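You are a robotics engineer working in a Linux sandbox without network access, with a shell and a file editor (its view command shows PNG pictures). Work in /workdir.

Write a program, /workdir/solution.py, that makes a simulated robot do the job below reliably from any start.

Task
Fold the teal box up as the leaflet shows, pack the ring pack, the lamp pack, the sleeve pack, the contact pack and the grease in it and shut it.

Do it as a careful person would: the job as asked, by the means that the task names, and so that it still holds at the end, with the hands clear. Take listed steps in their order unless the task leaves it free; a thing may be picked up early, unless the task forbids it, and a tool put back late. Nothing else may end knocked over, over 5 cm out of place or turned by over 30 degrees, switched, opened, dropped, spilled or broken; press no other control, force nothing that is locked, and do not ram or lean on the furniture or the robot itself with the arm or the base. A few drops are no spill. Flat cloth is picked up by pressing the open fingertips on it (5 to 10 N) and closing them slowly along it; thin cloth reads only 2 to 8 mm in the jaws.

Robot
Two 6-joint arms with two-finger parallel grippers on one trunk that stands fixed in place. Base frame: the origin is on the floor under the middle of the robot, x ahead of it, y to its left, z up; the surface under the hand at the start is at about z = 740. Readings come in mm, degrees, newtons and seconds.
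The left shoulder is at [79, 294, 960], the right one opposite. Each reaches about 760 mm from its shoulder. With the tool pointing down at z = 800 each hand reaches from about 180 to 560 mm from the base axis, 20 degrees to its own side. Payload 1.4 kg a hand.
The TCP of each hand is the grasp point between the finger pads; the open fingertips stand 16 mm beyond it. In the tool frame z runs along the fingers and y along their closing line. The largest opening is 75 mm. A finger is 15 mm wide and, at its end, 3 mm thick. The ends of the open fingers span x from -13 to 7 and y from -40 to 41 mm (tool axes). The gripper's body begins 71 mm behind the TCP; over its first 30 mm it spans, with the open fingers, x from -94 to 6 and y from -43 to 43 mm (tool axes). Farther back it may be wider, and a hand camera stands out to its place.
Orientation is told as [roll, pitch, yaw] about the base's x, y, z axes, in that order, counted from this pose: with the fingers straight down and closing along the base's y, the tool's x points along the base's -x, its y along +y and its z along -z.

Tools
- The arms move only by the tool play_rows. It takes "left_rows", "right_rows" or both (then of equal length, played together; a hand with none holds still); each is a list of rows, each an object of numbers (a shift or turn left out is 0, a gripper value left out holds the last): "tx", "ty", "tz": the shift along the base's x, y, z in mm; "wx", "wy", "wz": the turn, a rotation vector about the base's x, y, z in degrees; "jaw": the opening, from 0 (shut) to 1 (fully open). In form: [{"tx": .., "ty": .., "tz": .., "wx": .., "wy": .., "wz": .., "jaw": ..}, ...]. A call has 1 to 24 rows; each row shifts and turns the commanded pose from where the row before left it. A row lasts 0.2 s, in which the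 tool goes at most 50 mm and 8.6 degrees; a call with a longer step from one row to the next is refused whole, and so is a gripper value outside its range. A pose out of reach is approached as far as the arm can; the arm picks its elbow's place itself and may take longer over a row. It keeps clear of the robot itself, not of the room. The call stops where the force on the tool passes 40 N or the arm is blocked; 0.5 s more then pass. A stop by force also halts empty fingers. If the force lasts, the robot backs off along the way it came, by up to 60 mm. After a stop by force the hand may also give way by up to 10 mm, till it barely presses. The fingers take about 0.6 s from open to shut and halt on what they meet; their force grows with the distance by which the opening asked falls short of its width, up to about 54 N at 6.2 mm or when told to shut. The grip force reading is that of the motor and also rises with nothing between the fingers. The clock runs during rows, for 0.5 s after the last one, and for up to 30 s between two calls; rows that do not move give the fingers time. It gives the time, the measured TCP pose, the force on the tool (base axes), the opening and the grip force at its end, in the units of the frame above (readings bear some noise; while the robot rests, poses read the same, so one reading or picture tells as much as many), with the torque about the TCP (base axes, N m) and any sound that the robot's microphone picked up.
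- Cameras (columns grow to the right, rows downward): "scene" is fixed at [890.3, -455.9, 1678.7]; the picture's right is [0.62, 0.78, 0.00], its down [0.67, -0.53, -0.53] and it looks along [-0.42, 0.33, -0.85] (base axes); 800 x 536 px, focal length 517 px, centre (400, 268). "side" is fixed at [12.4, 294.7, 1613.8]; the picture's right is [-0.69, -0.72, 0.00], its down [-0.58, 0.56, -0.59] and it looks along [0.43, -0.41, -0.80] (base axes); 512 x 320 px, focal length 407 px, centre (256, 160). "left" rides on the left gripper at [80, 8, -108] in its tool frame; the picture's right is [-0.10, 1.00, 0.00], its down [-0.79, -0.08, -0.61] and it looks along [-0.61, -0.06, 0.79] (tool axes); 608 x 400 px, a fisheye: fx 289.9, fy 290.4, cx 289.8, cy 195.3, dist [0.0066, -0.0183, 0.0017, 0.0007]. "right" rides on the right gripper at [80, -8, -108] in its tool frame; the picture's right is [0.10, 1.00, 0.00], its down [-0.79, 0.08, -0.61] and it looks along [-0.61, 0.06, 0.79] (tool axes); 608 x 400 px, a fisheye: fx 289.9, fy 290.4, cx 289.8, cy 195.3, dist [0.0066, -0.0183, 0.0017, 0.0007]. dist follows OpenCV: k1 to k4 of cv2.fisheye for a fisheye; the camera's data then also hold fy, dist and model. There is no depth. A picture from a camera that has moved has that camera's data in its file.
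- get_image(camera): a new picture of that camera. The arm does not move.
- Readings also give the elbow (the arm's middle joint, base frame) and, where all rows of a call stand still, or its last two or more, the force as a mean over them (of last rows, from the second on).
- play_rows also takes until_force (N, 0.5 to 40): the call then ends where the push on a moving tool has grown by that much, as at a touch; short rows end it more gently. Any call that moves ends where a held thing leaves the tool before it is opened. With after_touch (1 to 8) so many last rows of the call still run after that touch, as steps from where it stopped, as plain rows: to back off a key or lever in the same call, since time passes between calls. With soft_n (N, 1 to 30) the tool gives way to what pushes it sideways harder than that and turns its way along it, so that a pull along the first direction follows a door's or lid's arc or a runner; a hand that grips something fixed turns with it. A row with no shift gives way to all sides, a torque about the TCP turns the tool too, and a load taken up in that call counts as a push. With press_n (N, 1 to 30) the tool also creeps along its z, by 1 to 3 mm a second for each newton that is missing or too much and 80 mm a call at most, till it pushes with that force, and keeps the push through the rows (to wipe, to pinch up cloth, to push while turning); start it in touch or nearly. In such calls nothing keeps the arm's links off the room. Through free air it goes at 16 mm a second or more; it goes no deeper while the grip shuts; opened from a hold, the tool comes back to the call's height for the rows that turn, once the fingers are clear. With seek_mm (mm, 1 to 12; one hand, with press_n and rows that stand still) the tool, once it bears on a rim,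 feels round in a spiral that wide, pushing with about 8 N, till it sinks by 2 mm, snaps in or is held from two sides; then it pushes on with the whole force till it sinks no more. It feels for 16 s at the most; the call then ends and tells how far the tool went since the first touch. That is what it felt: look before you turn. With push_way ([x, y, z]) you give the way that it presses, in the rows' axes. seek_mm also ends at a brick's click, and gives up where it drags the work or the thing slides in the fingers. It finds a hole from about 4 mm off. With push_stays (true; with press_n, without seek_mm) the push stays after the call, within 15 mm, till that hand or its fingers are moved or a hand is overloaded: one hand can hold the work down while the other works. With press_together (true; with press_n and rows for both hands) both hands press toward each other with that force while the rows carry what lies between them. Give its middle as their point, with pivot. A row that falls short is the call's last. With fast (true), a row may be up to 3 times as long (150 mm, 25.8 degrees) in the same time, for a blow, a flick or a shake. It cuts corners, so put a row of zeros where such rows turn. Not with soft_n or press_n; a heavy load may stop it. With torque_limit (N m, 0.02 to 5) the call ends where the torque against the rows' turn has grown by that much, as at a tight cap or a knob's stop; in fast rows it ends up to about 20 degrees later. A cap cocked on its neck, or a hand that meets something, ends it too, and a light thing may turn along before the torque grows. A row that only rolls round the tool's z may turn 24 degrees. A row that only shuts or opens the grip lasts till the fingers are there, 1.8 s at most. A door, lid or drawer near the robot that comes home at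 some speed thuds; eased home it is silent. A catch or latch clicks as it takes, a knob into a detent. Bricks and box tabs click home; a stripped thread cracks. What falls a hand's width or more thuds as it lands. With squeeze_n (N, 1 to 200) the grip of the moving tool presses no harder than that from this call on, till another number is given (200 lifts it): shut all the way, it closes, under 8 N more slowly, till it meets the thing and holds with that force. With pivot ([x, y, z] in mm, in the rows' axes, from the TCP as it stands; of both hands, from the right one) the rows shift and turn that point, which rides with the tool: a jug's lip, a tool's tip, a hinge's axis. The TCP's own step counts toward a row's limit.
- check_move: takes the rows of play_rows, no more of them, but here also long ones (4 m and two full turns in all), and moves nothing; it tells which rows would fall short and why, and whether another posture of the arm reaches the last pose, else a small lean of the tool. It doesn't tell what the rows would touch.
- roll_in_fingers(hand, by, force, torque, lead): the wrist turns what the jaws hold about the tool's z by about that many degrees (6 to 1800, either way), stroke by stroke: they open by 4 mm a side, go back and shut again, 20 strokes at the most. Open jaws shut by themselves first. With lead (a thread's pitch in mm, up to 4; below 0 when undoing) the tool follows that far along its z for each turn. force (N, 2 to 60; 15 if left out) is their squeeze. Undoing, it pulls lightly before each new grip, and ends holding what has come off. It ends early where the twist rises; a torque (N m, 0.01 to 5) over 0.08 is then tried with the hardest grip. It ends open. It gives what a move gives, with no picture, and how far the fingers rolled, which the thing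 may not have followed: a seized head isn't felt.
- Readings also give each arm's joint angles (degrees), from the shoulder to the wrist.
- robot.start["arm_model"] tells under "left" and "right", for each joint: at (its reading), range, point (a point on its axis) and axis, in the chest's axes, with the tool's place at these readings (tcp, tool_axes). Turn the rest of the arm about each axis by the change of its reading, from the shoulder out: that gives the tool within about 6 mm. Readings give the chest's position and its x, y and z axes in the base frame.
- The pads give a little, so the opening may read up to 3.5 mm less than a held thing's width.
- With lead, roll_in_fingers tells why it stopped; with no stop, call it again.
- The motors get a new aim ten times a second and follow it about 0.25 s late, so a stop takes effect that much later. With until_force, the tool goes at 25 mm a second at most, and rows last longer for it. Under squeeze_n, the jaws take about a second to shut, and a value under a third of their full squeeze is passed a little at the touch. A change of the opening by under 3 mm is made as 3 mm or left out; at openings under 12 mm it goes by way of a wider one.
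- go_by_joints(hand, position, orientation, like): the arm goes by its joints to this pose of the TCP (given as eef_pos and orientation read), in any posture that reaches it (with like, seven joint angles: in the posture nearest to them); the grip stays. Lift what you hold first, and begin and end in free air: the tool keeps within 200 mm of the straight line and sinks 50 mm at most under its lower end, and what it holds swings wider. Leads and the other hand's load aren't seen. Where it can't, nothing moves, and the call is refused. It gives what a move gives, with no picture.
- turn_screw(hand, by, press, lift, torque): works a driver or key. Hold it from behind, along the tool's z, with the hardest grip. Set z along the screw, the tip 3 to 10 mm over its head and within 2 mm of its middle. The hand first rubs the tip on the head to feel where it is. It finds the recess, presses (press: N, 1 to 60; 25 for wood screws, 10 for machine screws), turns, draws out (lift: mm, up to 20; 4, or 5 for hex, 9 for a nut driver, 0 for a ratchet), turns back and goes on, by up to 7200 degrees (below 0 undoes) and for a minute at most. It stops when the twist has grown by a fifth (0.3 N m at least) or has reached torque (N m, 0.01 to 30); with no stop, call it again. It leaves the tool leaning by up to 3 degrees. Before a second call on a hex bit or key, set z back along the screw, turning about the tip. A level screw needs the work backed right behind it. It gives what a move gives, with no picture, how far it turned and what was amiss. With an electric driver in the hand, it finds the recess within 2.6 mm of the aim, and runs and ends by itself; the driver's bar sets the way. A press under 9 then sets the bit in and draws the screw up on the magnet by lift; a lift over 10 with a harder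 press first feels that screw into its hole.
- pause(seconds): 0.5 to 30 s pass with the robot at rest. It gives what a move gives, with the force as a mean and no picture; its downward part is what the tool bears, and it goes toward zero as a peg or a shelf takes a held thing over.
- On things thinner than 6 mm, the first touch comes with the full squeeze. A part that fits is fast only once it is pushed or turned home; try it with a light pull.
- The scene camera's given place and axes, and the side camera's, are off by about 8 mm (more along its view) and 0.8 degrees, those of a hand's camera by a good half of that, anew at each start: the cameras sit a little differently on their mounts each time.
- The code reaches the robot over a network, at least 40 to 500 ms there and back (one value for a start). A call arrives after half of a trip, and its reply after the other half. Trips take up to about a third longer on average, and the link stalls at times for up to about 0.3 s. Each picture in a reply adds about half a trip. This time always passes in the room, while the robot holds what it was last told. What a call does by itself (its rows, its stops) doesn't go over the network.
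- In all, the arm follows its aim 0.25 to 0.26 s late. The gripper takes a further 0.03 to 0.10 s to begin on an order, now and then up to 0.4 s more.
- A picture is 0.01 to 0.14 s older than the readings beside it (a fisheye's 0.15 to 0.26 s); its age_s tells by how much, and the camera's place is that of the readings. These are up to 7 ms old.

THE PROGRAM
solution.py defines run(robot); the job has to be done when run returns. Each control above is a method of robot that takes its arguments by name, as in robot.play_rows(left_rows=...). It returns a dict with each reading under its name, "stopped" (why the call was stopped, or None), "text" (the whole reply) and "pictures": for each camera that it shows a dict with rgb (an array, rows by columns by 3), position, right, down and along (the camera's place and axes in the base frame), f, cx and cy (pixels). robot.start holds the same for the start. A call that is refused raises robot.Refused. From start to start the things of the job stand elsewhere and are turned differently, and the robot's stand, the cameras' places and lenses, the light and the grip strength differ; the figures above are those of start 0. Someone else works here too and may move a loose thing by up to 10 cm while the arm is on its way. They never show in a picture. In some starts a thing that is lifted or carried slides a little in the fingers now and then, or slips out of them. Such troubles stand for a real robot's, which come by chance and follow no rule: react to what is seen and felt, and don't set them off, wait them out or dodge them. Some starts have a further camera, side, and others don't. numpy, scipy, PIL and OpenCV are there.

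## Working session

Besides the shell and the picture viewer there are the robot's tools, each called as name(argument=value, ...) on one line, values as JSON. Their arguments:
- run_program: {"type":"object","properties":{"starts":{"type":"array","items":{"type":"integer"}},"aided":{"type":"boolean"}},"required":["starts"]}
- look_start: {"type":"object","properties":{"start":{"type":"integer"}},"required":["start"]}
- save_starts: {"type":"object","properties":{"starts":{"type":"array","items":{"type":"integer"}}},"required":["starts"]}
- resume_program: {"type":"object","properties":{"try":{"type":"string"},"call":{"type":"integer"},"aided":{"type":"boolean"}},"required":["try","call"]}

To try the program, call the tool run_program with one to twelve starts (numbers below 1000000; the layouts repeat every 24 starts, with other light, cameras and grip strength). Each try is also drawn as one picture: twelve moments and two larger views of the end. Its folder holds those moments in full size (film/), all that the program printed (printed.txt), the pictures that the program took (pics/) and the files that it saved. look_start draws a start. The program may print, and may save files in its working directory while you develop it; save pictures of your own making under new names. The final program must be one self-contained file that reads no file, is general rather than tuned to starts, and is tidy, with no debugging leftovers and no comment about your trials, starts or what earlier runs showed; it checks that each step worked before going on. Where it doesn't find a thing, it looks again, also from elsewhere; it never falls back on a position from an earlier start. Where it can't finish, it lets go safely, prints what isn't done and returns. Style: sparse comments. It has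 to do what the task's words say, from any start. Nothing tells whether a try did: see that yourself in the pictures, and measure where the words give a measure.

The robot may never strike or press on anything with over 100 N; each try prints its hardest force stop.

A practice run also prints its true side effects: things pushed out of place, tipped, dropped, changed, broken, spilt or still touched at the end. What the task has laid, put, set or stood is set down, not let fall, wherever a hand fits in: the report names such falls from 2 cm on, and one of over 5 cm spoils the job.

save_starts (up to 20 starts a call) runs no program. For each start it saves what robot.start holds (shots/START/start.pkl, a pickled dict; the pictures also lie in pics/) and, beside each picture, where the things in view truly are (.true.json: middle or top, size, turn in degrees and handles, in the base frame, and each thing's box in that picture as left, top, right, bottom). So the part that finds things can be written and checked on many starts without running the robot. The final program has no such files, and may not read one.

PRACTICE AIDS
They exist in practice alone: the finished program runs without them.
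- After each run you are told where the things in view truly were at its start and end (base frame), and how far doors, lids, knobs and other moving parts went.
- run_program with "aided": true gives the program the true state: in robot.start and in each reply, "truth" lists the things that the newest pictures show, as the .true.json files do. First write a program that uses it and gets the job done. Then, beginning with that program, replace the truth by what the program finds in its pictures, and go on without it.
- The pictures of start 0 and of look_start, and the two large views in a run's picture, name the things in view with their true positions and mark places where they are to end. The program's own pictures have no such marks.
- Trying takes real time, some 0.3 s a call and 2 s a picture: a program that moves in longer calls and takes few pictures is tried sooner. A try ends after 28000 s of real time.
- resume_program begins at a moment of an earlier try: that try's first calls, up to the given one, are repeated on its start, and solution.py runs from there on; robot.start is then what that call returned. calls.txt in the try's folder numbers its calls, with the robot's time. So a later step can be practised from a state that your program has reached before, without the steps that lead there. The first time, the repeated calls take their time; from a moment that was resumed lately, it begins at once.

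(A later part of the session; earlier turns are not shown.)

```bash
cd /workdir; cat src/a_core.py; cat dev/build.py
```

```text
import cv2
import numpy as np
from scipy import ndimage
from scipy.optimize import least_squares
from scipy.spatial.transform import Rotation

TABLE = 740.0
X, Y, Z = np.eye(3)
HANDS = ("left", "right")


class Trouble(Exception):
    """A step did not work."""


# ---------------------------------------------------------------- geometry

def vec(*a):
    return np.array(a, float)


def unit(v):
    return v / (np.linalg.norm(v) + 1e-12)


def turn(axis, deg):
    x, y, z = axis
    K = np.array([[0, -z, y], [z, 0, -x], [-y, x, 0]])
    a = np.radians(deg)
    return np.eye(3) + np.sin(a) * K + (1 - np.cos(a)) * K @ K


def rotvec(v):
    return turn(unit(v), np.linalg.norm(v))


def logrot(R):
    return Rotation.from_matrix(R).as_rotvec(degrees=True)


def heading(deg):
    return turn(Z, deg) @ X


def bearing(v):
    return np.degrees(np.arctan2(v[1], v[0]))


def wrap(deg):
    return (deg + 180) % 360 - 180


def tool(body, tilt=0, toward=0):
    """Fingers down, the gripper's body toward one bearing, the tips tilted toward another."""
    return turn(heading(toward - 90), tilt) @ turn(Z, body) @ np.diag([-1.0, 1, -1])


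# ---------------------------------------------------------------- arms

TIP = vec(0, 0, 16)
STIFFNESS = vec(80, 80, 80, 10, 10, 10)   # N m / rad
BENDING = vec(0, .07, .08, .4, .45, 0)    # degrees / N m that the readings miss
REST = vec(0, 0, 90, 0, 90, 0)


class Arm:
    """Kinematics of one arm. errors: joint offsets, shift, camera shift, camera turn."""

    def __init__(self, name):
        self.name = name
        self.sign = s = 1 if name == "right" else -1
        self.base = vec(60, -300 * s, 960)
        self.points = self.base + [[0, 0, 0], [20, 0, 0], [20, 0, 264], [265, 0, 324], [339, 0, 324], [339, 0, 324]]
        self.axes = np.array([Z * s, Y, Y, Y, -Z * s, X * s])
        self.errors = np.zeros(15)
        self.views = []
        self.q = self.aim = None

    def chain(self, q):
        R, t, P, A = np.eye(3), np.zeros(3), [], []
        for point, axis, angle in zip(self.points, self.axes, q - REST):
            P.append(R @ point + t)
            A.append(R @ axis)
            R = R @ turn(axis, angle)
            t = P[-1] - R @ point
        return R @ (self.base + [505.3, 0, 280]) + t, R @ turn(Y, 90), np.array(P), np.array(A)

    def fk(self, q):
        return self.chain(q)[:2]

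    def ik(self, p, R):
        """Joint angles, and the room that is left to the nearest limit."""
        x, _, z = R.T
        wrist = p - 166.3 * z - 44 * x
        out = heading(bearing(wrist - self.base))
        pitch = np.arctan2(-z[2], z @ out)
        up = out * np.sin(pitch) + Z * np.cos(pitch)
        J = wrist - self.base - 74 * (out * np.cos(pitch) - Z * np.sin(pitch)) - 20 * out
        span = np.linalg.norm(J)
        a, b, d = 264, 252.2, min(span, 515)
        q2 = 90 - np.degrees(np.arctan2(J[2], J @ out) + np.arccos((a * a + d * d - b * b) / (2 * a * d)))
        q3 = 193.76 - np.degrees(np.arccos((a * a + b * b - d * d) / (2 * a * b)))
        q4 = np.degrees(pitch) - q2 - q3 + 90
        side = self.sign * np.degrees(np.arcsin(z @ np.cross(Z, out)))
        q6 = self.sign * np.degrees(np.arctan2(x @ np.cross(up, z), -x @ up))
        room = min((510 - span) / 2, 88 - abs(q4), 75 - abs(side), 118 - abs(q6), 150 - q3,
                   (p[0] + R[0] @ [80, 0, -108] - 190) / 3, (p[0] + R[0] @ [-94, 0, -90] - 165) / 3,
                   (wrist[0] - 180) / 3)
        return vec(self.sign * bearing(out), q2, q3, q4, 90 - side, q6), room

    def sag(self, q):
        p, R, P, A = self.chain(q)
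        loads = ((P[1:3].mean(0), 1.2, 1), (P[2:4].mean(0), 1.0, 2), (P[4], .5, 3), (p + R @ [-44, 0, -110], 1.0, 5))
        torque = sum(np.cross(at - P, -9.81e-3 * kg * Z) * (np.arange(6) <= last)[:, None] for at, kg, last in loads)
        return BENDING * (torque * A).sum(1)

    def shift(self, errors):
        q = vec(0, 20, 90, 70, 90, 0)
        return errors[6:9] + self.fk(q)[0] - self.fk(q + np.r_[0, 0, 0, errors[3:6]])[0]

    def true_pose(self, q):
        p, R = self.fk(q + self.errors[:6] + self.sag(q))
        return p + self.shift(self.errors), R

    def command(self, point, R, at=TIP, force=None):
        """Joint aim that puts the tool's point `at` on `point` while it pushes with `force`."""
        q = self.ik(point - R @ at - self.shift(self.errors), R)[0] - self.errors[:6]
        q = q - self.sag(q)
        if force is not None:
            p, R, P, A = self.chain(q)
            q = q + np.degrees(np.cross(A, p + R @ at - P) @ force / 1000 / STIFFNESS)
        return q


class Way:
    """A waypoint: where the tool's point `at` goes, its axes, the opening in mm and the push."""

    def __init__(self, point=None, R=None, jaw=None, force=None, at=None):
        self.point, self.R, self.jaw, self.force, self.at = point, R, jaw, force, at


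class Motion:
    """Moves the hands along waypoints that are given in a frame on the table."""

    def __init__(self, robot):
        self.robot = robot
        self.arms = {h: Arm(h) for h in HANDS}
        self.origin, self.axes = vec(0, 0, TABLE), np.eye(3)
        self.read = {}
        self.take(robot.start)
        self.want = {}
        for h in HANDS:
            self.resync(h)

    def take(self, reply):
        self.read.update(reply)
        for h, arm in self.arms.items():
            if h + "_eef_pos" in reply:
                R = Rotation.from_euler("xyz", reply[h + "_orientation"], degrees=True).as_matrix() @ tool(0)
                arm.q = arm.ik(vec(*reply[h + "_eef_pos"]), R)[0]
        return reply

    def call(self, name, **args):
        return self.take(getattr(self.robot, name)(**args))

    def resync(self, h):
        arm = self.arms[h]
        arm.aim = arm.fk(arm.q)
        p, R = arm.true_pose(arm.q)
        self.want[h] = Way(p + R @ TIP, R, at=TIP)

    def world(self, p):
        return self.origin + self.axes @ p

    def local(self, p):
        return (p - self.origin) @ self.axes

    def tip(self, h, at=TIP):
        p, R = self.arms[h].true_pose(self.arms[h].q)
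        return self.local(p + R @ at)

    def room(self, h, point, R, at=TIP):
        R = self.axes @ R
        return self.arms[h].ik(self.world(point) - R @ at, R)[1]

    def resolve(self, h, way):
        """Fills what the waypoint leaves out from the one before, and gives the joint aim."""
        last = self.want[h]
        at = last.at if way.at is None else way.at
        point = last.point + last.R @ (at - last.at) if way.point is None else self.world(way.point)
        R = last.R if way.R is None else self.axes @ way.R
        force = None if way.force is None else self.axes @ way.force
        self.want[h] = Way(point, R, way.jaw, force, at)
        return self.arms[h].command(point, R, at, force)

    def move(self, step=45, **hands):
        """Straight lines, at most `step` mm a row."""
        paths = {}
        for h in HANDS:
            p, R = self.arms[h].aim
            for way in hands.pop(h, ()):
                p1, R1 = self.arms[h].fk(self.resolve(h, way))
                w = logrot(R1 @ R.T)
                n = int(max(np.linalg.norm(p1 - p) / step, np.linalg.norm(w) / 8)) + 1
                paths.setdefault(h, []).extend(
                    (p + (p1 - p) * k / n, rotvec(w * k / n) @ R, way.jaw) for k in range(1, n + 1))
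                p, R = p1, R1
        return self.play(paths, **hands)

    def fly(self, **hands):
        """Through free air, by the joints."""
        paths = {}
        for h, ways in hands.items():
            arm = self.arms[h]
            q = arm.ik(*arm.aim)[0]
            for way in ways:
                q1 = self.resolve(h, way)
                for n in range(1, 80):
                    poses = [arm.fk(q + (q1 - q) * k / n) for k in range(n + 1)]
                    if all(np.linalg.norm(a[0] - b[0]) < 48 and np.trace(a[1] @ b[1].T) > 2.9785
                           for a, b in zip(poses, poses[1:])):
                        break
                paths.setdefault(h, []).extend((*pose, way.jaw) for pose in poses[1:])
                q = q1
        return self.play(paths)

    def play(self, paths, **options):
        for first in range(0, max(map(len, paths.values())), 24):
            parts = {h: path[first:first + 24] for h, path in paths.items() if len(path) > first}
            args = {}
            for h, part in parts.items():
                arm, rows = self.arms[h], []
                for p, R, jaw in part:
                    step = np.r_[p - arm.aim[0], logrot(R @ arm.aim[1].T)]
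                    rows.append(dict(zip(("tx", "ty", "tz", "wx", "wy", "wz"), np.round(step, 4).tolist())))
                    if jaw is not None:
                        rows[-1]["jaw"] = float(np.clip(jaw / 75, 0, 1))
                    arm.aim = p, R
                args[h + "_rows"] = rows + [{"tx": 0.0}] * (max(map(len, parts.values())) - len(rows))
            reply = self.call("play_rows", **args, **options)
            if reply["stopped"] or "out of reach" in reply["text"]:
                for h in parts:
                    self.resync(h)
                return False
        return True
"""dev: exec the src parts into one namespace and add logging"""
import glob,os,re,sys,pickle,time
def source(parts=None):
    return '\n\n'.join(open(f).read() for f in sorted(glob.glob('/workdir/src/[a-z]_*.py')) if parts is None or os.path.basename(f)[0] in parts)
SHORT={'right front ear':'RFe','left front ear':'LFe','right back ear':'RBe','left back ear':'LBe','right side':'R','left side':'L','front wall':'F','wall top':'T','inner wall':'I','back wall':'B','lid':'Lid','right lid wing':'Rw','left lid wing':'Lw','lid flap':'Flap'}
def logged(Base,ns):
    import numpy as np
    np.set_printoptions(precision=1,suppress=True,linewidth=200)
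    class G(Base):
        def __init__(s,robot):
            sys.stdout=open('out.txt','w',buffering=1); s.no=int(re.search(r'start(\d+)',os.getcwd()).group(1)); s.T={}; s.n=0; s.log=[]; s.pics=[]; s.seen=[]; s.tag=''; s.moved=[]
            if 'left_eef_pos' not in robot.start: robot.start=dict(robot.start,**robot.pause(seconds=.5)); s.n+=1
            super().__init__(robot)
        def cached_cal(s):
            f=f'/workdir/dev/cache/cal{s.no}.pkl'
            for h,x in pickle.load(open(f,'rb')).items(): s.arms[h].errors=x; s.resync(h)
        def take(s,r):
            if 'truth' in r: s.seen=[t['name'] for t in r['truth']]
            for t in r.get('truth',[]): s.T[t['name']]=t
            s.log.append({k:v for k,v in r.items() if k!='pictures'})
            return super().take(r)
        def call(s,name,**a):
            r=super().call(name,**a); s.n+=1
            if name=='get_image':
                s.pics.append(dict(r['pictures'][a['camera']],cam=a['camera'],n=s.n,q={h:m.q for h,m in s.arms.items()},errors={h:m.errors for h,m in s.arms.items()},T=dict(s.T),seen=list(s.seen),tag=s.tag))
            ex=[l for l in r['text'].split('\n') if l and not re.match(r'(time|left_|right_|chest|left joints|right joints|stopped|taken)',l)]
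            hs=[h for h in s.arms if h+'_rows' in a]
            fn=[f.function for f in __import__('inspect').stack()[1:6] if f.function not in('play','move','fly','call')][:1]
            o=f"#{s.n} {fn[0] if fn else ''} {s.tag} t={s.read['time']:.0f} {r.get('stopped') or ''} {ex or ''}" if name!='get_image' else f"#{s.n} pic {a['camera']}"
            for h in hs:
                w=s.want[h]; t=s.tip(h,w.at); o+=f" {h[0]}{t.round().astype(int)} e{(t-s.local(w.point)).round().astype(int)} F{(s.read[h+'_ft_force']@s.axes).round().astype(int)} o{s.read[h+'_opening']:.0f}/{s.read[h+'_finger_force']:.0f}"
            b=s.T.get('teal box')
            if b: o+=f" | {b['centre'][0]:.0f},{b['centre'][1]:.0f},{b['yaw']%360:.0f}"+(f" t{b['tilt']} z{b['centre'][2]:.0f}" if b['tilt'] or b['centre'][2]>742 else '')+' '
            now={SHORT.get(n[9:],n[9:]):round(s.T[n]['now']) for n in sorted(s.seen) if 'now' in s.T[n]}
            old=s.__dict__.setdefault('old',{}); o+=' '.join(f"{k}={v}" for k,v in now.items() if v!=old.get(k,0)); old.update(now)
            print(re.sub(r' +',' ',o).replace('[ ','['),flush=True); s.tag=''
            return r
        def true_frame(s):
            b=s.T['teal box']; s.origin=ns['vec'](*b['centre'][:2],740); s.axes=ns['turn'](ns['Z'],b['yaw'])
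        def now(s,name): return s.T.get('teal box '+name,{}).get('now',0)
        def save(s): pickle.dump((s.log,s.pics),open('log.pkl','wb'))
    return G
```

```bash
cd /workdir; cat dev/exp.py; cat solution.py; cat dev/geom.py
```

```text
def rad(g,h,p): return bearing((g.world(p)-g.arms[h].base)@g.axes)
def lean(g,h,p,tilt=None,body=0):
    if tilt is None: tilt=np.clip((np.linalg.norm((g.world(p)-g.arms[h].base)[:2])-340)/6.5,-8,42)
    a=rad(g,h,p); return tool(a+body,tilt,a)
def strict(g):
    old=g.play
    def play(*a,**k):
        if not old(*a,**k): raise Trouble('stopped')
        return True
    g.play=play
def drag(g,goal,yaw,N=6,mu=.4):
    g.true_frame(); pts={'left':vec(0,-165,3),'right':vec(-50,190,3)}
    Rs={h:lean(g,h,p) for h,p in pts.items()}
    g.fly(**{h:[Way(p+Z*40,Rs[h],0,at=TIP)] for h,p in pts.items()})
    d=g.local(vec(*goal,740))*1.15; a=wrap(yaw-bearing(g.axes[:,0]))*1.3; W={}; n=int(np.linalg.norm(d)/20+abs(a)/5)+2
    for h,p in pts.items():
        P=[turn(Z,a*k/n)@p+d*k/n for k in range(n+1)]
        W[h]=[Way(p+Z*10),Way(p-Z*3),Way(p,force=-Z*N)]+[Way(P[k],lean(g,h,P[k]),force=-Z*N+unit(P[k]-P[k-1])*(mu*N+1.5)) for k in range(1,n+1)]
    g.move(**W)
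    g.move(**{h:[Way(),Way(W[h][-1].point+Z*100)] for h in W})
def park(g,h):
    s=g.arms[h].sign; g.fly(**{h:[Way(g.local(vec(330,-330*s,900)),g.axes.T@tool(20*s),at=TIP)]})
def hold(g,h,p,R,N=18):
    g.fly(**{h:[Way(p+Z*90,R,0,at=TIP)]})
    g.move(step=20,**{h:[Way(p+Z*8),Way(p-Z*4),Way(p,force=-Z*N)]})

HULL=np.array([(x,y,-71) for x in(-94,6) for y in(-43,43)]+[(102,y,z) for y in(-26,26) for z in(-90,-130)])
def ease(g,h,way,floor=12):
    """room of a waypoint: joints, table, give"""
    a=g.arms[h]; R=g.axes@way.R; p=g.world(way.point); F=None if way.force is None else g.axes@way.force
    aim=a.fk(a.command(p,R,way.at,F)); tcp=p-R@way.at
    return min(a.ik(*aim)[1],a.ik(tcp,R)[1]-3,(HULL@R[2]).min()+tcp[2]-TABLE-floor,90-np.linalg.norm(aim[0]-tcp))
def grip(az,body,roll,pitch): return turn(heading(az-90),roll)@tool(az+body,pitch,az+90)
def plan_pinch(g,hands,Hs,az,L,N=16,top=45):
    u=heading(az); best=(-999,)
    for h in hands:
      for H in Hs:
        for body in (90,-90):
            sg=-np.sign(body); pin=H-u*18; picks=[]
            for roll,w,n in ((-7,73,0),(top,45,N)):
                picks.append(max((ease(g,h,Way(pin,grip(az,body,roll,p),w,-Z*n-u*n*.15,TIP-Y*sg*w/2))-.25*abs(p),p) for p in range(-25,26,5)))
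            best=max(best,(min(picks)[0],h,tuple(H),body,picks[0][1],picks[1][1]))
    return best
def pinch(g,h,H,body,p0,p1,az,L,N=16,S=7,top=45):
    H=vec(*H); u=heading(az); R=lambda roll:grip(az,body,roll,np.interp(roll,(0,top),(p0,p1))); sg=-np.sign(body); assert sg==np.sign(R(0)[:,1]@u)
    inner=lambda w:TIP-Y*sg*w/2; outer=lambda w:inner(-w)
    E=H+u*L; E[2]=0; w0=min(73,L+24)
    def M(tag,W,**k): g.tag=tag; g.move(**{h:W},**k)
    g.fly(**{h:[Way(E+u*10+Z*90,R(-7),w0,at=outer(w0))]})
    M('slide',[Way(E+u*10+Z*8),Way(E+u*10,force=-Z*2),Way(E-u*3,force=-Z*2-u*2)],step=15)
    pin=g.tip(h,inner(w0)); pin[2]=3
    P=lambda roll,w,j=None,n=N:Way(pin,R(roll),w if j is None else j,-Z*n-u*n*.15,inner(w))
    M('load',[P(-5,w0,n=4),P(-4.5,w0)]+[P(-4.5,w0,w0-15)]*4,squeeze_n=S,step=15)
    M('roll',[P(a,w0-2-a/8,w0-18) for a in np.linspace(0,top,8)])
    M('unroll',[P(top,66,75),P(top,75)]+[P(a,75) for a in np.linspace(top,0,7)[1:]])
    M('roll2',[P(0,w0-4,w0-16)]*4+[P(a,w0-6-a/3,w0-16-a/3) for a in np.linspace(0,top,8)[1:]],squeeze_n=S+3)
    M('close',[P(top,w) for w in np.linspace(w0-26,6,9)]+[P(top,6)]*4,squeeze_n=S+6)
    M('open',[P(top,w,n=N*.6) for w in (20,35,50,65)]+[P(a,65,n=N*.5) for a in np.linspace(top,8,6)]+[Way(pin+Z*3),Way(pin+Z*90)])
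def slide(g,h,p,d,N=10):
    n=int(np.linalg.norm(d)/25)+1; P=[p+d*k/n for k in range(n+1)]
    g.fly(**{h:[Way(p+Z*60,lean(g,h,p),0,at=TIP)]})
    g.move(step=30,**{h:[Way(p+Z*10),Way(p-Z*3),Way(p,force=-Z*N)]+[Way(q,lean(g,h,q),force=-Z*N+unit(d)*(.4*N+1.5)) for q in P[1:]]+[Way(force=-Z*N),Way(),Way(P[-1]+Z*60)]})
def carry(g,h,p,az,body,goal,yaw,tilt=0):
    """grip the wall at p (top middle; az = its outward bearing) and set the base to goal/yaw"""
    R=tool(az+body,tilt,az+90); g.fly(**{h:[Way(p+Z*70,R,40,at=TIP)]})
    g.move(step=20,**{h:[Way(p)]+[Way(jaw=0)]*4},squeeze_n=20)
    d=g.local(vec(*goal,740)); a=wrap(yaw-bearing(g.axes[:,0])); n=int(np.linalg.norm(d)/25+abs(a)/5)+2
    W=[Way(turn(Z,a*k/n)@p+d*k/n,turn(Z,a*k/n)@R) for k in range(1,n+1)]
    g.tag='carry'; g.move(**{h:W}); g.move(**{h:[Way(jaw=40)]*3+[Way(W[-1].point+Z*70)]})
def side(g,s,**k):
    g.true_frame(); b=plan_pinch(g,['right'],[vec(101.5*s,y,1.5) for y in(-55,-28,0,28,55)],90-90*s,53.5); print(b)
    pinch(g,*b[1:],90-90*s,53.5,**k)
import sys; sys.path.insert(0,'/workdir/dev')
import build; exec(build.source('a')); exec(open('/workdir/dev/exp.py').read())
G=build.logged(Motion,globals())
def run(robot):
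    g=G(robot); g.cached_cal(); strict(g); k=dict(N=16,S=7) if g.no==80 else dict(N=20,S=8)
    try:
        park(g,'left'); g.true_frame(); slide(g,'right',vec(0,50,3),g.local(vec(420,-100,740))*1.3,10 if g.no==80 else 18)
        side(g,1,**k)
        if g.now('right side')<55: return
        g.true_frame(); carry(g,'right',vec(103,20,25),0,-90,(400,-110),150)
        side(g,-1,**k)
    except Trouble: pass
    finally: g.save()
"""offline clearance check: fake robot + point models"""
import numpy as np, build
from scipy.spatial import cKDTree
ns={}; exec(build.source('a'),ns); Arm=ns['Arm']; turn=ns['turn']; X,Y,Z=np.eye(3); from flat import OUT
from scipy.spatial.transform import Rotation as Rot
def boxpts(lo,hi,d=10):
    g=np.stack(np.meshgrid(*[np.linspace(a,b,max(2,int((b-a)/d)+2)) for a,b in zip(lo,hi)]),-1).reshape(-1,3)
    return g[((g==lo)|(g==hi)).any(1)]
def cyl(a,b,r,d=12):
    u=(b-a)/np.linalg.norm(b-a); v=np.cross(u,[.3,.5,.81]); v/=np.linalg.norm(v); w=np.cross(u,v); t=np.linspace(0,2*np.pi,int(6.3*r/d)+3)
    ring=np.outer(np.cos(t),v)+np.outer(np.sin(t),w)
    return np.concatenate([c+ring*r for c in np.linspace(a,b,int(np.linalg.norm(b-a)/d)+2)]+[c+ring*r/2 for c in (a,b)])
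FIN=np.array([(x,0,z) for z in np.linspace(16,-71,16) for x in np.linspace(-6-(16-z)*.6,6,int(3+(16-z)/10))])
BODY=np.concatenate([boxpts((-94,-43,-101),(6,43,-71)),cyl(np.array([-44,0,-101.]),np.array([-44,0,-200.]),31),boxpts((60,-26,-130),(102,26,-90)),cyl(np.array([-15,0,-140.]),np.array([80,0,-112.]),8)])
def hand(arm,q,jaw,fingers=True,body=True):
    p,R,P,A=arm.chain(q); o=[]
    if fingers: o+=[(FIN+Y*s*(jaw/2+2))@R.T+p for s in(1,-1)]
    if body:
        w=A[4]*-arm.sign; o+=[BODY@R.T+p,cyl(P[4],P[4]+w*95,31),cyl(P[3]-A[3]*35,P[3]+A[3]*35,32),cyl(P[3],P[4]+w*60,25),cyl(P[3],P[2],28,20)]
    return np.concatenate(o)
PAN={ # parent, hinge point, outward, polygon
'base':(None,None,None,[(-100,-85),(100,-85),(100,85),(-100,85)]),
'F':('base',(0,-86.8),(0,-1),[(-102,-87),(102,-87),(102,-139),(-102,-139)]),'T':('F',(0,-139.7),(0,-1),[(-98,-140),(98,-140),(98,-146),(-98,-146)]),
'I':('T',(0,-146.5),(0,-1),[(-98,-147),(98,-147),(96,-199),(-96,-199)]),'B':('base',(0,86.4),(0,1),[(-102,87),(102,87),(102,139),(-102,139)]),
'Lid':('B',(0,139.2),(0,1),[(-97,140),(97,140),(97,303),(-97,303)]),'Flap':('Lid',(0,303),(0,1),[(-92,303),(92,303),(81,350),(-81,350)])}
for n,s in(('R',1),('L',-1)):
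    PAN[n]=('base',(101.5*s,0),(s,0),[(101.5*s,-84),(155*s,-84),(155*s,84),(101.5*s,84)])
    PAN[n+'w']=('Lid',(97.1*s,0),(s,0),[(97*s,146),(122*s,162),(143*s,198),(143*s,281),(97*s,297)])
    for e,t in(('Fe',-1),('Be',1)): PAN[n+e]=(n,(0,83*t),(0,t),[(105*s,83*t),(105*s,143.5*t),(143*s,143.5*t),(153.5*s,123*t),(153.5*s,83*t)])
def fill(poly):
    import cv2; P=np.array(poly,np.float32); g=np.stack(np.meshgrid(np.arange(P[:,0].min(),P[:,0].max(),6),np.arange(P[:,1].min(),P[:,1].max(),6)),-1).reshape(-1,2)
    g=[p for p in g if cv2.pointPolygonTest(P,tuple(map(float,p)),False)>0]+[p for a,b in zip(P,np.roll(P,1,0)) for p in np.linspace(a,b,int(np.linalg.norm(a-b)/4)+2)]
    return np.c_[np.array(g),np.full(len(g),1.5)]
PTS={n:fill(v[3]) for n,v in PAN.items()}
def panels(ang):
    out={}
    for n in PAN:
        P=PTS[n]; m=n
        while PAN[m][0]:
            par,h,u,_=PAN[m]; h=np.array([*h,1.5]); P=(P-h)@turn(np.cross([*u,0],Z),ang.get(m,0)).T+h; m=par
        out[n]=P
    return out
class Fake:
    def __init__(s):
        s.arms={h:Arm(h) for h in('left','right')}; s.pose={'left':(np.array([330,200,980.]),ns['tool'](0)),'right':(np.array([320,-200,970.]),ns['tool'](0))}; s.jaw={h:75 for h in s.arms}; s.t=0; s.start=s.reply(); s.trace=[]
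    def reply(s):
        r=dict(stopped=None,text='',time=s.t)
        for h,(p,R) in s.pose.items(): r.update({h+'_eef_pos':p,h+'_orientation':Rot.from_matrix(R@ns['tool'](0).T).as_euler('xyz',degrees=True),h+'_opening':s.jaw[h],h+'_finger_force':0,h+'_ft_force':np.zeros(3)})
        return r
    def pause(s,seconds): s.t+=seconds; s.trace=[]; return s.reply()
    def play_rows(s,**k):
        s.trace=[]; n=len(k.get('left_rows') or k.get('right_rows')); s.t+=n*.2+.9
        for i in range(n):
            for h in s.arms:
                if h+'_rows' in k:
                    r=k[h+'_rows'][i]; v=np.array([r.get(a,0) for a in('tx','ty','tz','wx','wy','wz')],float); p,R=s.pose[h]
                    assert np.linalg.norm(v[:3])<=50 and np.linalg.norm(v[3:])<=8.6,v
                    s.pose[h]=p+v[:3],ns['rotvec'](v[3:])@R; s.jaw[h]=r.get('jaw',s.jaw[h]/75)*75
            s.trace.append((dict(s.pose),dict(s.jaw)))
        return s.reply()
def checked(Base,noff=False):
    """prints per call: ik room, hand-hand gap, gap of hand bodies / fingers to the raised panels"""
    class G(Base):
        ang={}; tag=''; quiet=False
        def __init__(s): super().__init__(Fake()); s.ang={}; s.worst=[999]*3
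        def resolve(s,h,w):
            if noff: w=type(w)(w.point,w.R,w.jaw,None,w.at)
            return super().resolve(h,w)
        def call(s,name,**a):
            if name=='get_image': return {}
            r=super().call(name,**a); tr=s.robot.trace; hs=[h for h in s.arms if h+'_rows' in a]
            if not tr: return r
            room=gap=bb=999; who=''; P=panels(s.ang); names=[n for n in P if P[n][:,2].max()>8]
            for pose,jaw in tr[::-2]:
                ik={h:s.arms[h].ik(*pose[h]) for h in s.arms}; room=min([room]+[ik[h][1] for h in hs])
                C={h:hand(s.arms[h],ik[h][0],jaw[h]) for h in ik}; gap=min(gap,cKDTree(C['left']).query(C['right'],distance_upper_bound=150)[0].min())
                for h in hs:
                    B=s.local(hand(s.arms[h],ik[h][0],jaw[h],False)); t=cKDTree(B)
                    for n,d in [('table',B[:,2].min())]+[(n,t.query(P[n])[0].min()) for n in names]:
                        if d<bb: bb,who=d,h[0]+n
            s.worst=[min(a,b) for a,b in zip(s.worst,(room,gap,bb))]
            fn=[f.function for f in __import__('inspect').stack()[1:6] if f.function not in('play','move','fly','call')][:1]
            if not s.quiet or room<8 or gap<25 or bb<15: print(f"{fn[0]} {s.tag} t={s.robot.t:.0f} room {room:.0f} gap {gap:.0f} body {bb:.0f} {who}")
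            s.tag=''; return r
        def true_frame(s): pass
        def put(s,x,y,yaw): s.origin=np.array([x,y,740.]); s.axes=turn(Z,yaw)
    return G
```

View /workdir/start0/pics/000_scene.png

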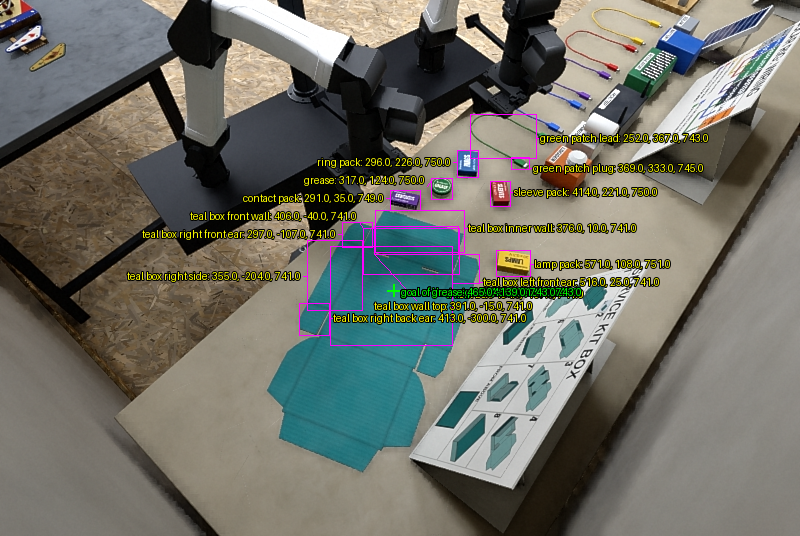

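```bash
cd /workdir; cat runs/021_start80/out.txt; echo; cat runs/021_start56/out.txt; ls view | head -50; ls runs; cat runs/013*/out.txt | head -60
```

```text
#1 park t=1 l[331 331 163] e[1 1 3] F[0 -1 2] o75/0 | 505,21,161 
#2 slide t=3 r[-1 47 66] e[-1 -3 3] F[0 -1 2] o0/35 | 505,21,161 
#3 slide t=8 r[54 235 62] e[1 0 -1] F[-1 0 -1] o0/35 | 427,-89,160 
(np.float64(18.34999077637312), 'right', (np.float64(101.5), np.float64(0.0), np.float64(1.5)), -90, 0, -20)
#4 pinch t=11 r[168 0 89] e[3 0 -1] F[-1 -6 0] o73/0 | 427,-89,160 
#5 M slide t=13 r[158 3 -1] e[6 3 -1] F[6 4 2] o74/2 | 428,-89,160 
#6 M load t=20 r[89 2 4] e[4 -1 1] F[3 -1 16] o71/8 | 426,-89,160 
#7 M roll t=23 r[81 5 0] e[-4 2 -3] F[2 0 16] o55/0 | 426,-89,160 
#8 M unroll t=26 r[89 2 4] e[4 0 1] F[3 1 16] o75/0 | 426,-89,160 
#9 M roll2 t=29 r[84 4 0] e[-1 2 -3] F[4 1 16] o44/0 | 424,-88,160 
#10 M close t=32 r[87 5 3] e[1 2 0] F[4 1 16] o6/0 | 424,-88,160 
#11 M open t=36 r[88 2 90] e[3 -1 -3] F[1 4 -2] o65/0 | 424,-88,160 

#1 park t=1 l[328 329 159] e[-2 -1 -1] F[-3 0 0] o75/0 | 505,21,161 
#2 slide t=3 r[-1 48 67] e[-1 -2 4] F[-2 -4 2] o0/42 | 505,21,161 
#3 slide t=8 r[53 236 63] e[0 2 0] F[1 0 -2] o0/43 | 419,-100,160 
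(np.float64(18.647732369304194), 'right', (np.float64(101.5), np.float64(-28.0), np.float64(1.5)), -90, 0, -20)
#4 pinch t=10 r[166 -28 90] e[1 0 0] F[-1 -4 0] o73/0 | 419,-100,160 
#5 M slide t=13 r[150 -26 4] e[-2 2 4] F[3 6 4] o73/1 | 421,-101,159 
#6 M load t=20 r[82 -25 3] e[4 0 0] F[1 0 20] o71/6 | 421,-101,159 
#7 M roll t=22 r[72 -23 -1] e[-6 3 -4] F[5 0 17] o55/0 | 421,-101,159 
#8 M unroll t=25 r[81 -25 3] e[3 0 0] F[2 -3 18] o74/0 | 421,-101,159 
#9 M roll2 t=28 r[75 -23 0] e[-3 3 -3] F[1 -1 19] o43/0 | 421,-101,159 
#10 M close t=31 r[77 -22 1] e[-1 3 -2] F[4 0 18] o4/0 | 421,-101,159 
#11 M open t=34 r[78 -25 91] e[0 0 -2] F[0 0 -3] o65/0 | 421,-101,159 
a.png
b.png
m0.png
m1.png
003_start0
004_start7
004_start8
005_start13
005_start32
005_start5
005_start7
005_start8
006_start104
006_start32
006_start56
006_start8
006_start80
007_start56
007_start8
007_start80
008_start56
008_start8
008_start80
009_start56
009_start8
009_start80
010_start56
010_start8
011_start80
012_start80
013_start80
014_start80
015_start80
016_start8
017_start56
017_start8
017_start80
018_start8
018_start80
019_start8
020_start8
020_start80
021_start56
021_start80
#3 close t=12   r[  3.3 330.4  -1.8] e[ 3.3  8.  -1.8] F[ 0  0 20] o50/13 y2 | [0 6 2] 0 t0 
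#4 roll8 t=13   r[  4.1 327.2   4. ] e[ 4.1  9.4 -1.5] F[ 0  3 20] o50/10 y-9 | [0 6 2] 0 t0 lid flap=14
#5 roll16 t=14   r[  3.8 325.3   7.2] e[ 3.8  8.5 -1.7] F[ 3  4 21] o49/8 y-17 | [0 6 2] 0 t0 lid flap=22
#7 up t=18   r[  1.9 331.6  69.2] e[ 1.9  2.1 -2.8] F[ 3  1 -2] o73/0 y-0 | [0 6 2] 0 t0 lid flap=5
#10 close t=28   r[  4.  329.6  -1.6] e[ 4.   7.2 -1.5] F[-1  0 20] o49/9 y2 | [-1  5  2] 0 t0 lid flap=5
#11 roll15 t=30   r[  4.1 324.    6.2] e[ 4.1  7.5 -2.1] F[ 0  2 18] o40/0 y-16 | [-1  4  2] 0 t0 lid flap=6
#12 roll30 t=32   r[  3.8 319.3  10.4] e[ 3.8  8.9 -1.6] F[ 3  4 20] o40/0 y-31 | [-1  4  2] 0 t0 lid flap=6
#13 roll45 t=33   r[  3.5 314.3  13.7] e[ 3.5  7.2 -2.4] F[ 2  6 20] o39/0 y-46 | [-1  4  2] 0 t0 lid flap=6
#15 up t=37   r[  0.6 330.2  69.7] e[ 0.6  0.7 -2.3] F[ 1  0 -3] o73/0 y-0 | [0 3 2] 0 t0 lid flap=6
#18 close t=48   r[  4.6 329.3  -1.8] e[ 4.6  7.  -1.7] F[ 0  1 20] o47/10 y2 | [0 5 2] 0 t0 lid flap=7
#19 roll20 t=50   r[  4.8 324.7   8.4] e[ 4.8  9.4 -1.7] F[ 0  3 20] o44/8 y-21 | [0 5 2] 0 t0 lid flap=33
#20 roll45 t=52   r[  4.5 317.4  14.8] e[ 4.5  8.8 -2.8] F[ 3  5 21] o41/9 y-46 | [0 5 2] 0 t0 lid flap=57
#22 up t=56   r[ -2.  329.8  72.1] e[-2.   0.3  0.1] F[ 0  0 -3] o73/0 y-1 | [0 5 2] 0 t0 lid flap=22
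#25 close t=66   r[  3.4 328.1  -1.8] e[ 3.4  7.3 -1.8] F[ 0  1 21] o44/8 y2 | [-1  5  2] -1 t0 lid flap=22
#26 roll20 t=68   r[  3.4 322.8   7.5] e[ 3.4  8.9 -2.1] F[ 1  3 20] o39/10 y-21 | [0 4 2] 0 t0 lid flap=48
#27 roll45 t=70   r[  3.4 315.   13.4] e[ 3.4  8.  -2.5] F[ 4  7 21] o38/3 y-46 | [0 4 2] 0 t0 lid flap=74
#29 up t=73   r[  1.4 331.7  68.3] e[ 1.4  2.2 -3.7] F[ 0  0 -2] o73/0 y-0 | [0 4 2] 0 t0 lid flap=33
#32 close t=81   r[  4.  322.   -1.4] e[ 4.   3.3 -1.6] F[-1 -1 19] o34/5 y3 | [-1  5  2] -1 t0 lid flap=45
#33 roll20 t=83   r[  4.6 315.5   6.1] e[ 4.6  6.6 -1.7] F[ 1  4 19] o33/0 y-20 | [-1  5  2] -1 t0 lid flap=70
#34 roll45 t=85   r[  4.2 308.8  11. ] e[ 4.2  4.3 -2.5] F[ 2  5 20] o32/0 y-45 | [-1  5  2] -1 t0 lid flap=93
#36 up t=89   r[  0.1 331.5  70.5] e[ 0.1  2.  -1.5] F[ 3  1 -2] o73/0 y-0 | [0 4 2] 0 t0 lid flap=46
#37 pause t=100   | [0 4 2] 0 t0 lid flap=46
```

```bash
cd /workdir; cat dev/flat.py dev/calib.py dev/rig2.py dev/util.py; ls runs/021_start80 runs/021_start80/film; cat runs/021_start80/calls.txt
```

```text
from util import *; from kin import *
from scipy.optimize import least_squares
from scipy import ndimage as ni
half=[(0,-198.5),(39,-198.5),(41,-201.5),(72,-201.5),(74,-198.5),(96,-198.5),(98.5,-146.5),(98.5,-140),(102,-140),(102,-84),(105,-84),(105,-143.5),(143,-143.5),(153.5,-123),(153.5,-84),(155,-84),(155,84),(153.5,84),(153.5,123),(143,143.5),(105,143.5),(105,84),(102,84),(102,140),(98,140),(98,146),(110,151),(122,162),(133,178),(143,198),(143,281),(98,297),(98,304),(92,304),(81,350),(0,350)]
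OUT=np.array(half[1:-1]+[(-x,y) for x,y in half[-2:0:-1]],float)
def sdf(poly=OUT):
    S=4; m=np.zeros((900*S,700*S),np.uint8); cv2.fillPoly(m,[np.round((poly+[350,370])*S*16).astype(np.int32)],1,shift=4)
    d=(cv2.distanceTransform(1-m,cv2.DIST_L2,0)-cv2.distanceTransform(m,cv2.DIST_L2,0)).astype(float)/S; d=cv2.GaussianBlur(d,(0,0),1.5)
    return lambda P: ni.map_coordinates(d,[(P[:,1]+370)*S,(P[:,0]+350)*S],order=1,mode='nearest')
D=sdf()
def rays(p,uv):
    x=(uv[:,0]-p['cx'])/p['f']; y=(uv[:,1]-p['cy'])/p.get('fy',p['f'])
    if p.get('model')=='fisheye':
        d=np.hypot(x,y)+1e-9; t=d.copy(); k=p['dist']
        for _ in range(6): t2=t*t; t=d/(1+t2*(k[0]+t2*(k[1]+t2*(k[2]+t2*k[3]))))
        return np.stack([np.sin(t)*x/d,np.sin(t)*y/d,np.cos(t)],1)
    v=np.stack([x,y,np.ones_like(x)],1); return v/np.linalg.norm(v,axis=1)[:,None]
def edgepts(p):
    f=cv2.GaussianBlur(p['rgb'].astype(np.float32),(0,0),0.8); s=f.mean(-1)
    t=((f[...,1]+f[...,2])/2-f[...,0])/(s+12)
    hue=(f[...,1]-f[...,2])/(s+12)
    m=((t>0.25)&(np.abs(hue)<0.3)&(s>25)).astype(np.uint8)
    n,l,st,_=cv2.connectedComponentsWithStats(m); m=np.isin(l,[i for i in range(1,n) if st[i,4]>0.15*st[1:,4].max()]).astype(np.uint8)
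    pts=np.concatenate([c[:,0] for c in cv2.findContours(m,cv2.RETR_LIST,cv2.CHAIN_APPROX_NONE)[0]]).astype(float)
    g=cv2.GaussianBlur(m.astype(np.float32),(0,0),1.5); gy,gx=np.gradient(g)
    S=lambda a,P: ni.map_coordinates(a,[P[...,1],P[...,0]],order=1,mode='nearest')
    nrm=-np.stack([S(gx,pts),S(gy,pts)],1); nrm/=np.linalg.norm(nrm,axis=1)[:,None]+1e-9
    ks=np.arange(-4,4.1,0.5); prof=S(f[...,0],pts[:,None]+nrm[:,None]*ks[:,None])
    ok=(prof[:,-1]>prof[:,0]+25)&(prof[:,-1]>75)&(S(t,pts+4*nrm)<0.1)
    w=np.clip((prof-prof[:,:1])/(prof[:,-1:]-prof[:,:1]+1e-6),0,1); off=4-np.trapezoid(w,ks,axis=1)
    return (pts+nrm*off[:,None])[ok]
def fit(p,c,B,z=741.5):
    uv=edgepts(p); v=rays(p,uv)@np.array([p['right'],p['down'],p['along']])
    def res(x,sc=1):
        d=v@rv(x[3:]).T; o=p['position']+x[:3]; k=(z-o[2])/d[:,2]; P=(o+d*k[:,None]-c)@B
        return np.r_[D(P)/np.abs(k)*p['f'],x[:3]/15,x[3:]/4]
    x=np.zeros(6)
    for fs in (10,3,1): x=least_squares(res,x,loss='cauchy',f_scale=fs).x
    q=dict(p); q['position']=p['position']+x[:3]
    for k in('right','down','along'): q[k]=rv(x[3:])@p[k]
    return q,x,np.median(np.abs(res(x))),len(uv)
def rect(p,c,B,S=2,z=742):
    GX,GY=np.meshgrid(np.arange(-180,180,1/S),np.arange(-220,370,1/S))
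    X=np.stack([GX,GY,np.zeros_like(GX)],-1)@B.T+[c[0],c[1],z]; uv=proj(p,X).astype(np.float32)
    im=cv2.remap(p['rgb'],uv[...,0],uv[...,1],cv2.INTER_CUBIC)
    for a,b in zip(OUT,np.roll(OUT,1,0)):
        for t in np.arange(0,1,4/np.linalg.norm(a-b)): cv2.circle(im,tuple(np.round((a+(b-a)*t+[180,220])*S).astype(int)),0,(255,0,0),-1)
    return im
if __name__=='__main__':
    np.set_printoptions(precision=1,suppress=True,linewidth=200)
    ims=[]
    for st in (8,7):
        b=truth(st)['teal box']; c=np.array(b['centre'],float); B=Rz(b['yaw'])
        for n in ('000','002','005'):
            p=loadpic(f'/workdir/runs/004_start{st}/pics/{n}_right.png'); q,x,e,N=fit(p,c,B)
            tip=np.array([80,8,-124.])
            print(st,n,x,round(e,2),N,'tip err',x[:3]+(rv(x[3:])-np.eye(3))@tip)
            if n in('002','005') and st==7 or (st==8 and n=='005'): ims.append(rect(q,c,B))
    cv2.imwrite('/workdir/view/a.png',np.hstack(ims)[:,:,::-1])
    for st in range(24):
        b=truth(st)['teal box']; c=np.array(b['centre'],float); B=Rz(b['yaw']); s=start(st)
        p=s['pictures']['right']; q,x,e,N=fit(p,c,B); q2,x2,e2,N2=fit(s['pictures']['scene'],c,B)
        print(st,x,round(e,2),N,'tip err',x[:3]+(rv(x[3:])-np.eye(3))@tip,'| scene',x2,round(e2,2),N2)
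from flat import *
CR=lambda p: np.array([p['right'],p['down'],p['along']]).T
SOFT=np.array([0,.07,.08,.4,.45,0])
SG=np.array([.4,.7,.7,3.5,1.2,2.5, 3,3,3, 4,3,4,.35,.35,.35])
def sag(k,q):
    p,R,P,A=k.fk(q,True); com=[(P[1]+P[2])/2,(P[2]+P[3])/2,P[4],p+R@[-44,0,-110]]; m=[1.2,1.0,.5,1.0]; first=[1,2,3,5]
    return SOFT*np.array([sum(A[j]@np.cross(cm-P[j],[0,0,-9.81e-3*mm]) for cm,mm,f in zip(com,m,first) if f>=j) for j in range(6)])
class Cal:
    def __init__(s,k,q0): s.k=k; s.q0=np.array([0,20,90,70,90,0.]); s.x=np.zeros(15); s.views=[]
    def shift(s,x): return x[6:9]+s.k.fk(s.q0)[0]-s.k.fk(s.q0+np.r_[0,0,0,x[3:6]])[0]
    def true(s,q,x=None,g=None,sh=None):
        x=s.x if x is None else x
        p,R=s.k.fk(q+x[:6]+(sag(s.k,q) if g is None else g)); return p+(s.shift(x) if sh is None else sh),R
    def joints(s,p,R,q):
        qq,e=s.k.ik(p-s.shift(s.x),R,q+s.x[:6]); qq=qq-s.x[:6]; return qq-sag(s.k,qq),e
    def add(s,pic,pose,q,c,B):
        q,_=s.k.ik(*pose,q)
        s.views.append(dict(q=q,g=sag(s.k,q),pm=pose[1].T@(pic['position']-pose[0]),Rm=pose[1].T@CR(pic),v=rays(pic,edgepts(pic)[::3]),c=c,B=B))
    def cam(s,d,x,sh=None):
        p,R=s.true(d['q'],x,d['g'],sh); return p+R@(d['pm']+x[9:12]),R@rv(x[12:])@d['Rm']
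    def solve(s):
        def res(x,fs):
            r=[]; sh=s.shift(x)
            for d in s.views:
                o,R=s.cam(d,x,sh); u=d['v']@R.T; k=(741.5-o[2])/np.minimum(u[:,2],-0.05); r.append(D((o+u*k[:,None]-d['c'])@d['B'])/np.abs(k)*290)
            r=np.concatenate(r); s.err=np.median(np.abs(r))
            return np.r_[.25*np.sign(r)*fs*np.sqrt(np.log1p((r/fs)**2)),x/SG]
        for fs in (12,3,1): s.x=least_squares(res,s.x,args=(fs,),x_scale=SG,max_nfev=12).x
if __name__=='__main__':
    np.set_printoptions(precision=1,suppress=True,linewidth=200)
    K={h:Kin(m) for h,m in start(0)['arm_model'].items()}
    for (st,h),Ds in pickle.load(open('cal.pkl','rb')).items():
        log,pics=pickle.load(open(f'/workdir/runs/005_start{st}/log.pkl','rb')); pics=[p for p in pics if p['cam']==h]
        C=Cal(K[h],np.array(log[0][h+'_joint angles'])[IDX])
        for p,d in zip(pics,Ds): C.add(p,p['pose'][h],p['q'][h],d['c'],d['B'])
        V=C.views
        for n in (3,14):
            C.views=V[:n]; C.solve(); E=[]
            for v,d in zip(V,Ds):
                o,R=C.cam(v,C.x); E.append(o+R@[0,-17,147]-d['true']['position']-CR(d['true'])@[0,-17,147])
            print(st,h,n,C.x,round(C.err,2),np.sqrt(np.mean(np.square(E),0)))
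from rig import *
from calib import Cal
KP=np.array([80,80,80,10,10,10.])
TIP=np.array([0,0,16.])
def ori(az,tilt=0,tdir=0):
    """tool whose body side (-x) points to azimuth az; fingers tipped by tilt toward azimuth tdir"""
    return Rz(tdir)@rv([0,-tilt,0])@Rz(az-tdir)@R0
class Rig2(Rig):
    def __init__(s,robot):
        super().__init__(robot); s.want={}; s.cal={h:Cal(s.K[h],None) for h in H}; s.c,s.B=s.box()
        s.cf=f'/workdir/dev/cache/cal{s.no}.pkl'; s.known=os.path.exists(s.cf)
        if s.known:
            for h,x in pickle.load(open(s.cf,'rb')).items(): s.cal[h].x=x
    def look(s,h,solve=True):
        p=s.pic(h); s.cal[h].add(p,s.pose(h),s.q(h),s.c,s.B)
        if solve: s.cal[h].solve(); print('cal',h,s.cal[h].x,s.cal[h].err)
    def calibrate(s):
        if s.known: return
        c=s.c
        for dl,dr,tl,rl in (([-120,170,130],[-140,-120,130],10,0),([-60,130,90],[-60,-150,90],25,55),([-90,150,90],[-150,-130,110],0,-50)):
            pl=c+dl; pr=c+dr
            v=pl[:2]-SH['left']; pl[:2]=SH['left']+v*min(1,(460+3.5*tl)/np.linalg.norm(v))
            s.go('',left=[(pl,lean('left',pl,tl,-rl),0),(None,)],right=[(pr,lean('right',pr,tl,rl),0),(None,)])
            for h in H: s.look(h,False)
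        for h in H: s.cal[h].solve(); print('cal',h,s.cal[h].x,s.cal[h].err)
        os.makedirs('/workdir/dev/cache',exist_ok=True); pickle.dump({h:s.cal[h].x for h in H},open(s.cf,'wb'))
    def tip(s,h,cmd=False):
        q,_=s.K[h].ik(*(s.cmd[h] if cmd else s.pose(h)),s.q(h)); p,R=s.cal[h].true(q); return s.B.T@(p+R@TIP-s.c),s.B.T@R
    def W(s,h,tip,R,F=None,at=None):
        Rw=s.B@R; q,e=s.cal[h].joints(s.c+s.B@np.array(tip,float)-Rw@TIP,Rw,s.q(h))
        if e>1: print('!! reach',h,tip,round(e),q)
        if F is not None:
            p,Rq,P,A=s.K[h].fk(q,True); pt=p+Rq@TIP+(0 if at is None else s.B@(np.array(at)-tip))
            q=q+np.degrees(np.cross(A,(pt-P)/1000)@(s.B@np.array(F,float))/KP)
        return s.K[h].fk(q)
    def mv(s,tag,left=None,right=None,**kw):
        A={}
        for h,way in (('left',left),('right',right)):
            if not way: continue
            R=s.tip(h,True)[1]; A[h]=[]
            for w in way:
                if len(w)>1 and w[1] is not None: R=w[1]
                A[h].append(((None,None) if w[0] is None else s.W(h,w[0],R,*w[3:]))+tuple(w[2:3])); s.want[h]=w[0] if w[0] is not None else s.want[h]
        return s.go(tag,**A,**kw)
    def say(s,tag,hands,r):
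        ex=[l for l in r['text'].split('\n') if not re.match(r'(time|left_|right_|chest|left joints|right joints|stopped|taken)',l)]
        o=f"#{s.n} {tag} t={s.last['time']:.0f} {r.get('stopped') or ''} {ex or ''}"
        for h in hands:
            t=s.tip(h)[0]; o+=f" {h[0]}{t} e{t-s.want.get(h,0)} F{(s.B.T@s.last[h+'_ft_force']).round().astype(int)} o{s.last[h+'_opening']:.0f}/{s.last[h+'_finger_force']:.0f} y{np.degrees(np.arcsin(s.tip(h)[1][2,1])):.0f}"
        b=s.T['teal box']; o+=f" | {(s.B.T@(b['centre']-s.c)).round().astype(int)} {(b['yaw']-np.degrees(np.arctan2(s.B[1,0],s.B[0,0]))+180)%360-180:.0f} t{b['tilt']} "
        print(o+' '.join(f"{SHORT.get(n[9:],n[9:])}={s.T[n]['now']:.0f}" for n in sorted(s.seen) if abs(s.T[n].get('now',0))>0.6),flush=True)
import os,json,pickle,numpy as np,cv2
def truth(i):
    T={}
    for f in os.listdir(f'/workdir/shots/{i}/pics'):
        if f.endswith('true.json'):
            for t in json.load(open(f'/workdir/shots/{i}/pics/'+f))['things']: T[t['name']]=t
    return T
def start(i): return pickle.load(open(f'/workdir/shots/{i}/start.pkl','rb'))
def loadpic(path):
    p=json.load(open(path[:-4]+'.json'))
    for k in ('position','right','down','along','dist'):
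        if k in p: p[k]=np.array(p[k])
    p['rgb']=cv2.imread(path)[:,:,::-1].copy()
    return p
def proj(p,X):
    R=np.array([p['right'],p['down'],p['along']]); c=(X-p['position'])@R.T
    if p.get('model')=='fisheye':
        r=np.hypot(c[...,0],c[...,1])+1e-9; t=np.arctan2(r,c[...,2]); k=p['dist']; t2=t*t
        d=t*(1+t2*(k[0]+t2*(k[1]+t2*(k[2]+t2*k[3]))))
        return np.stack([p['cx']+p['f']*d*c[...,0]/r,p['cy']+p['fy']*d*c[...,1]/r],-1)
    return np.stack([p['cx']+p['f']*c[...,0]/c[...,2],p['cy']+p.get('fy',p['f'])*c[...,1]/c[...,2]],-1)
def Rz(a):
    a=np.radians(a); return np.array([[np.cos(a),-np.sin(a),0],[np.sin(a),np.cos(a),0],[0,0,1]])
runs/021_start80:
calls.txt
film
film.png
log.pkl
out.txt
pics
printed.txt
solution.py

runs/021_start80/film:
00_0s.png
01_0s.png
02_8s.png
03_8s.png
04_20s.png
05_20s.png
06_26s.png
07_26s.png
08_32s.png
09_32s.png
10_36s.png
11_36s.png
1 1.3 s play_rows
2 3.3 s play_rows
3 8.3 s play_rows
4 10.7 s play_rows
5 13.2 s play_rows
6 20.4 s play_rows
7 23.4 s play_rows
8 26.0 s play_rows
9 29.0 s play_rows
10 32.4 s play_rows
11 35.8 s play_rows
```

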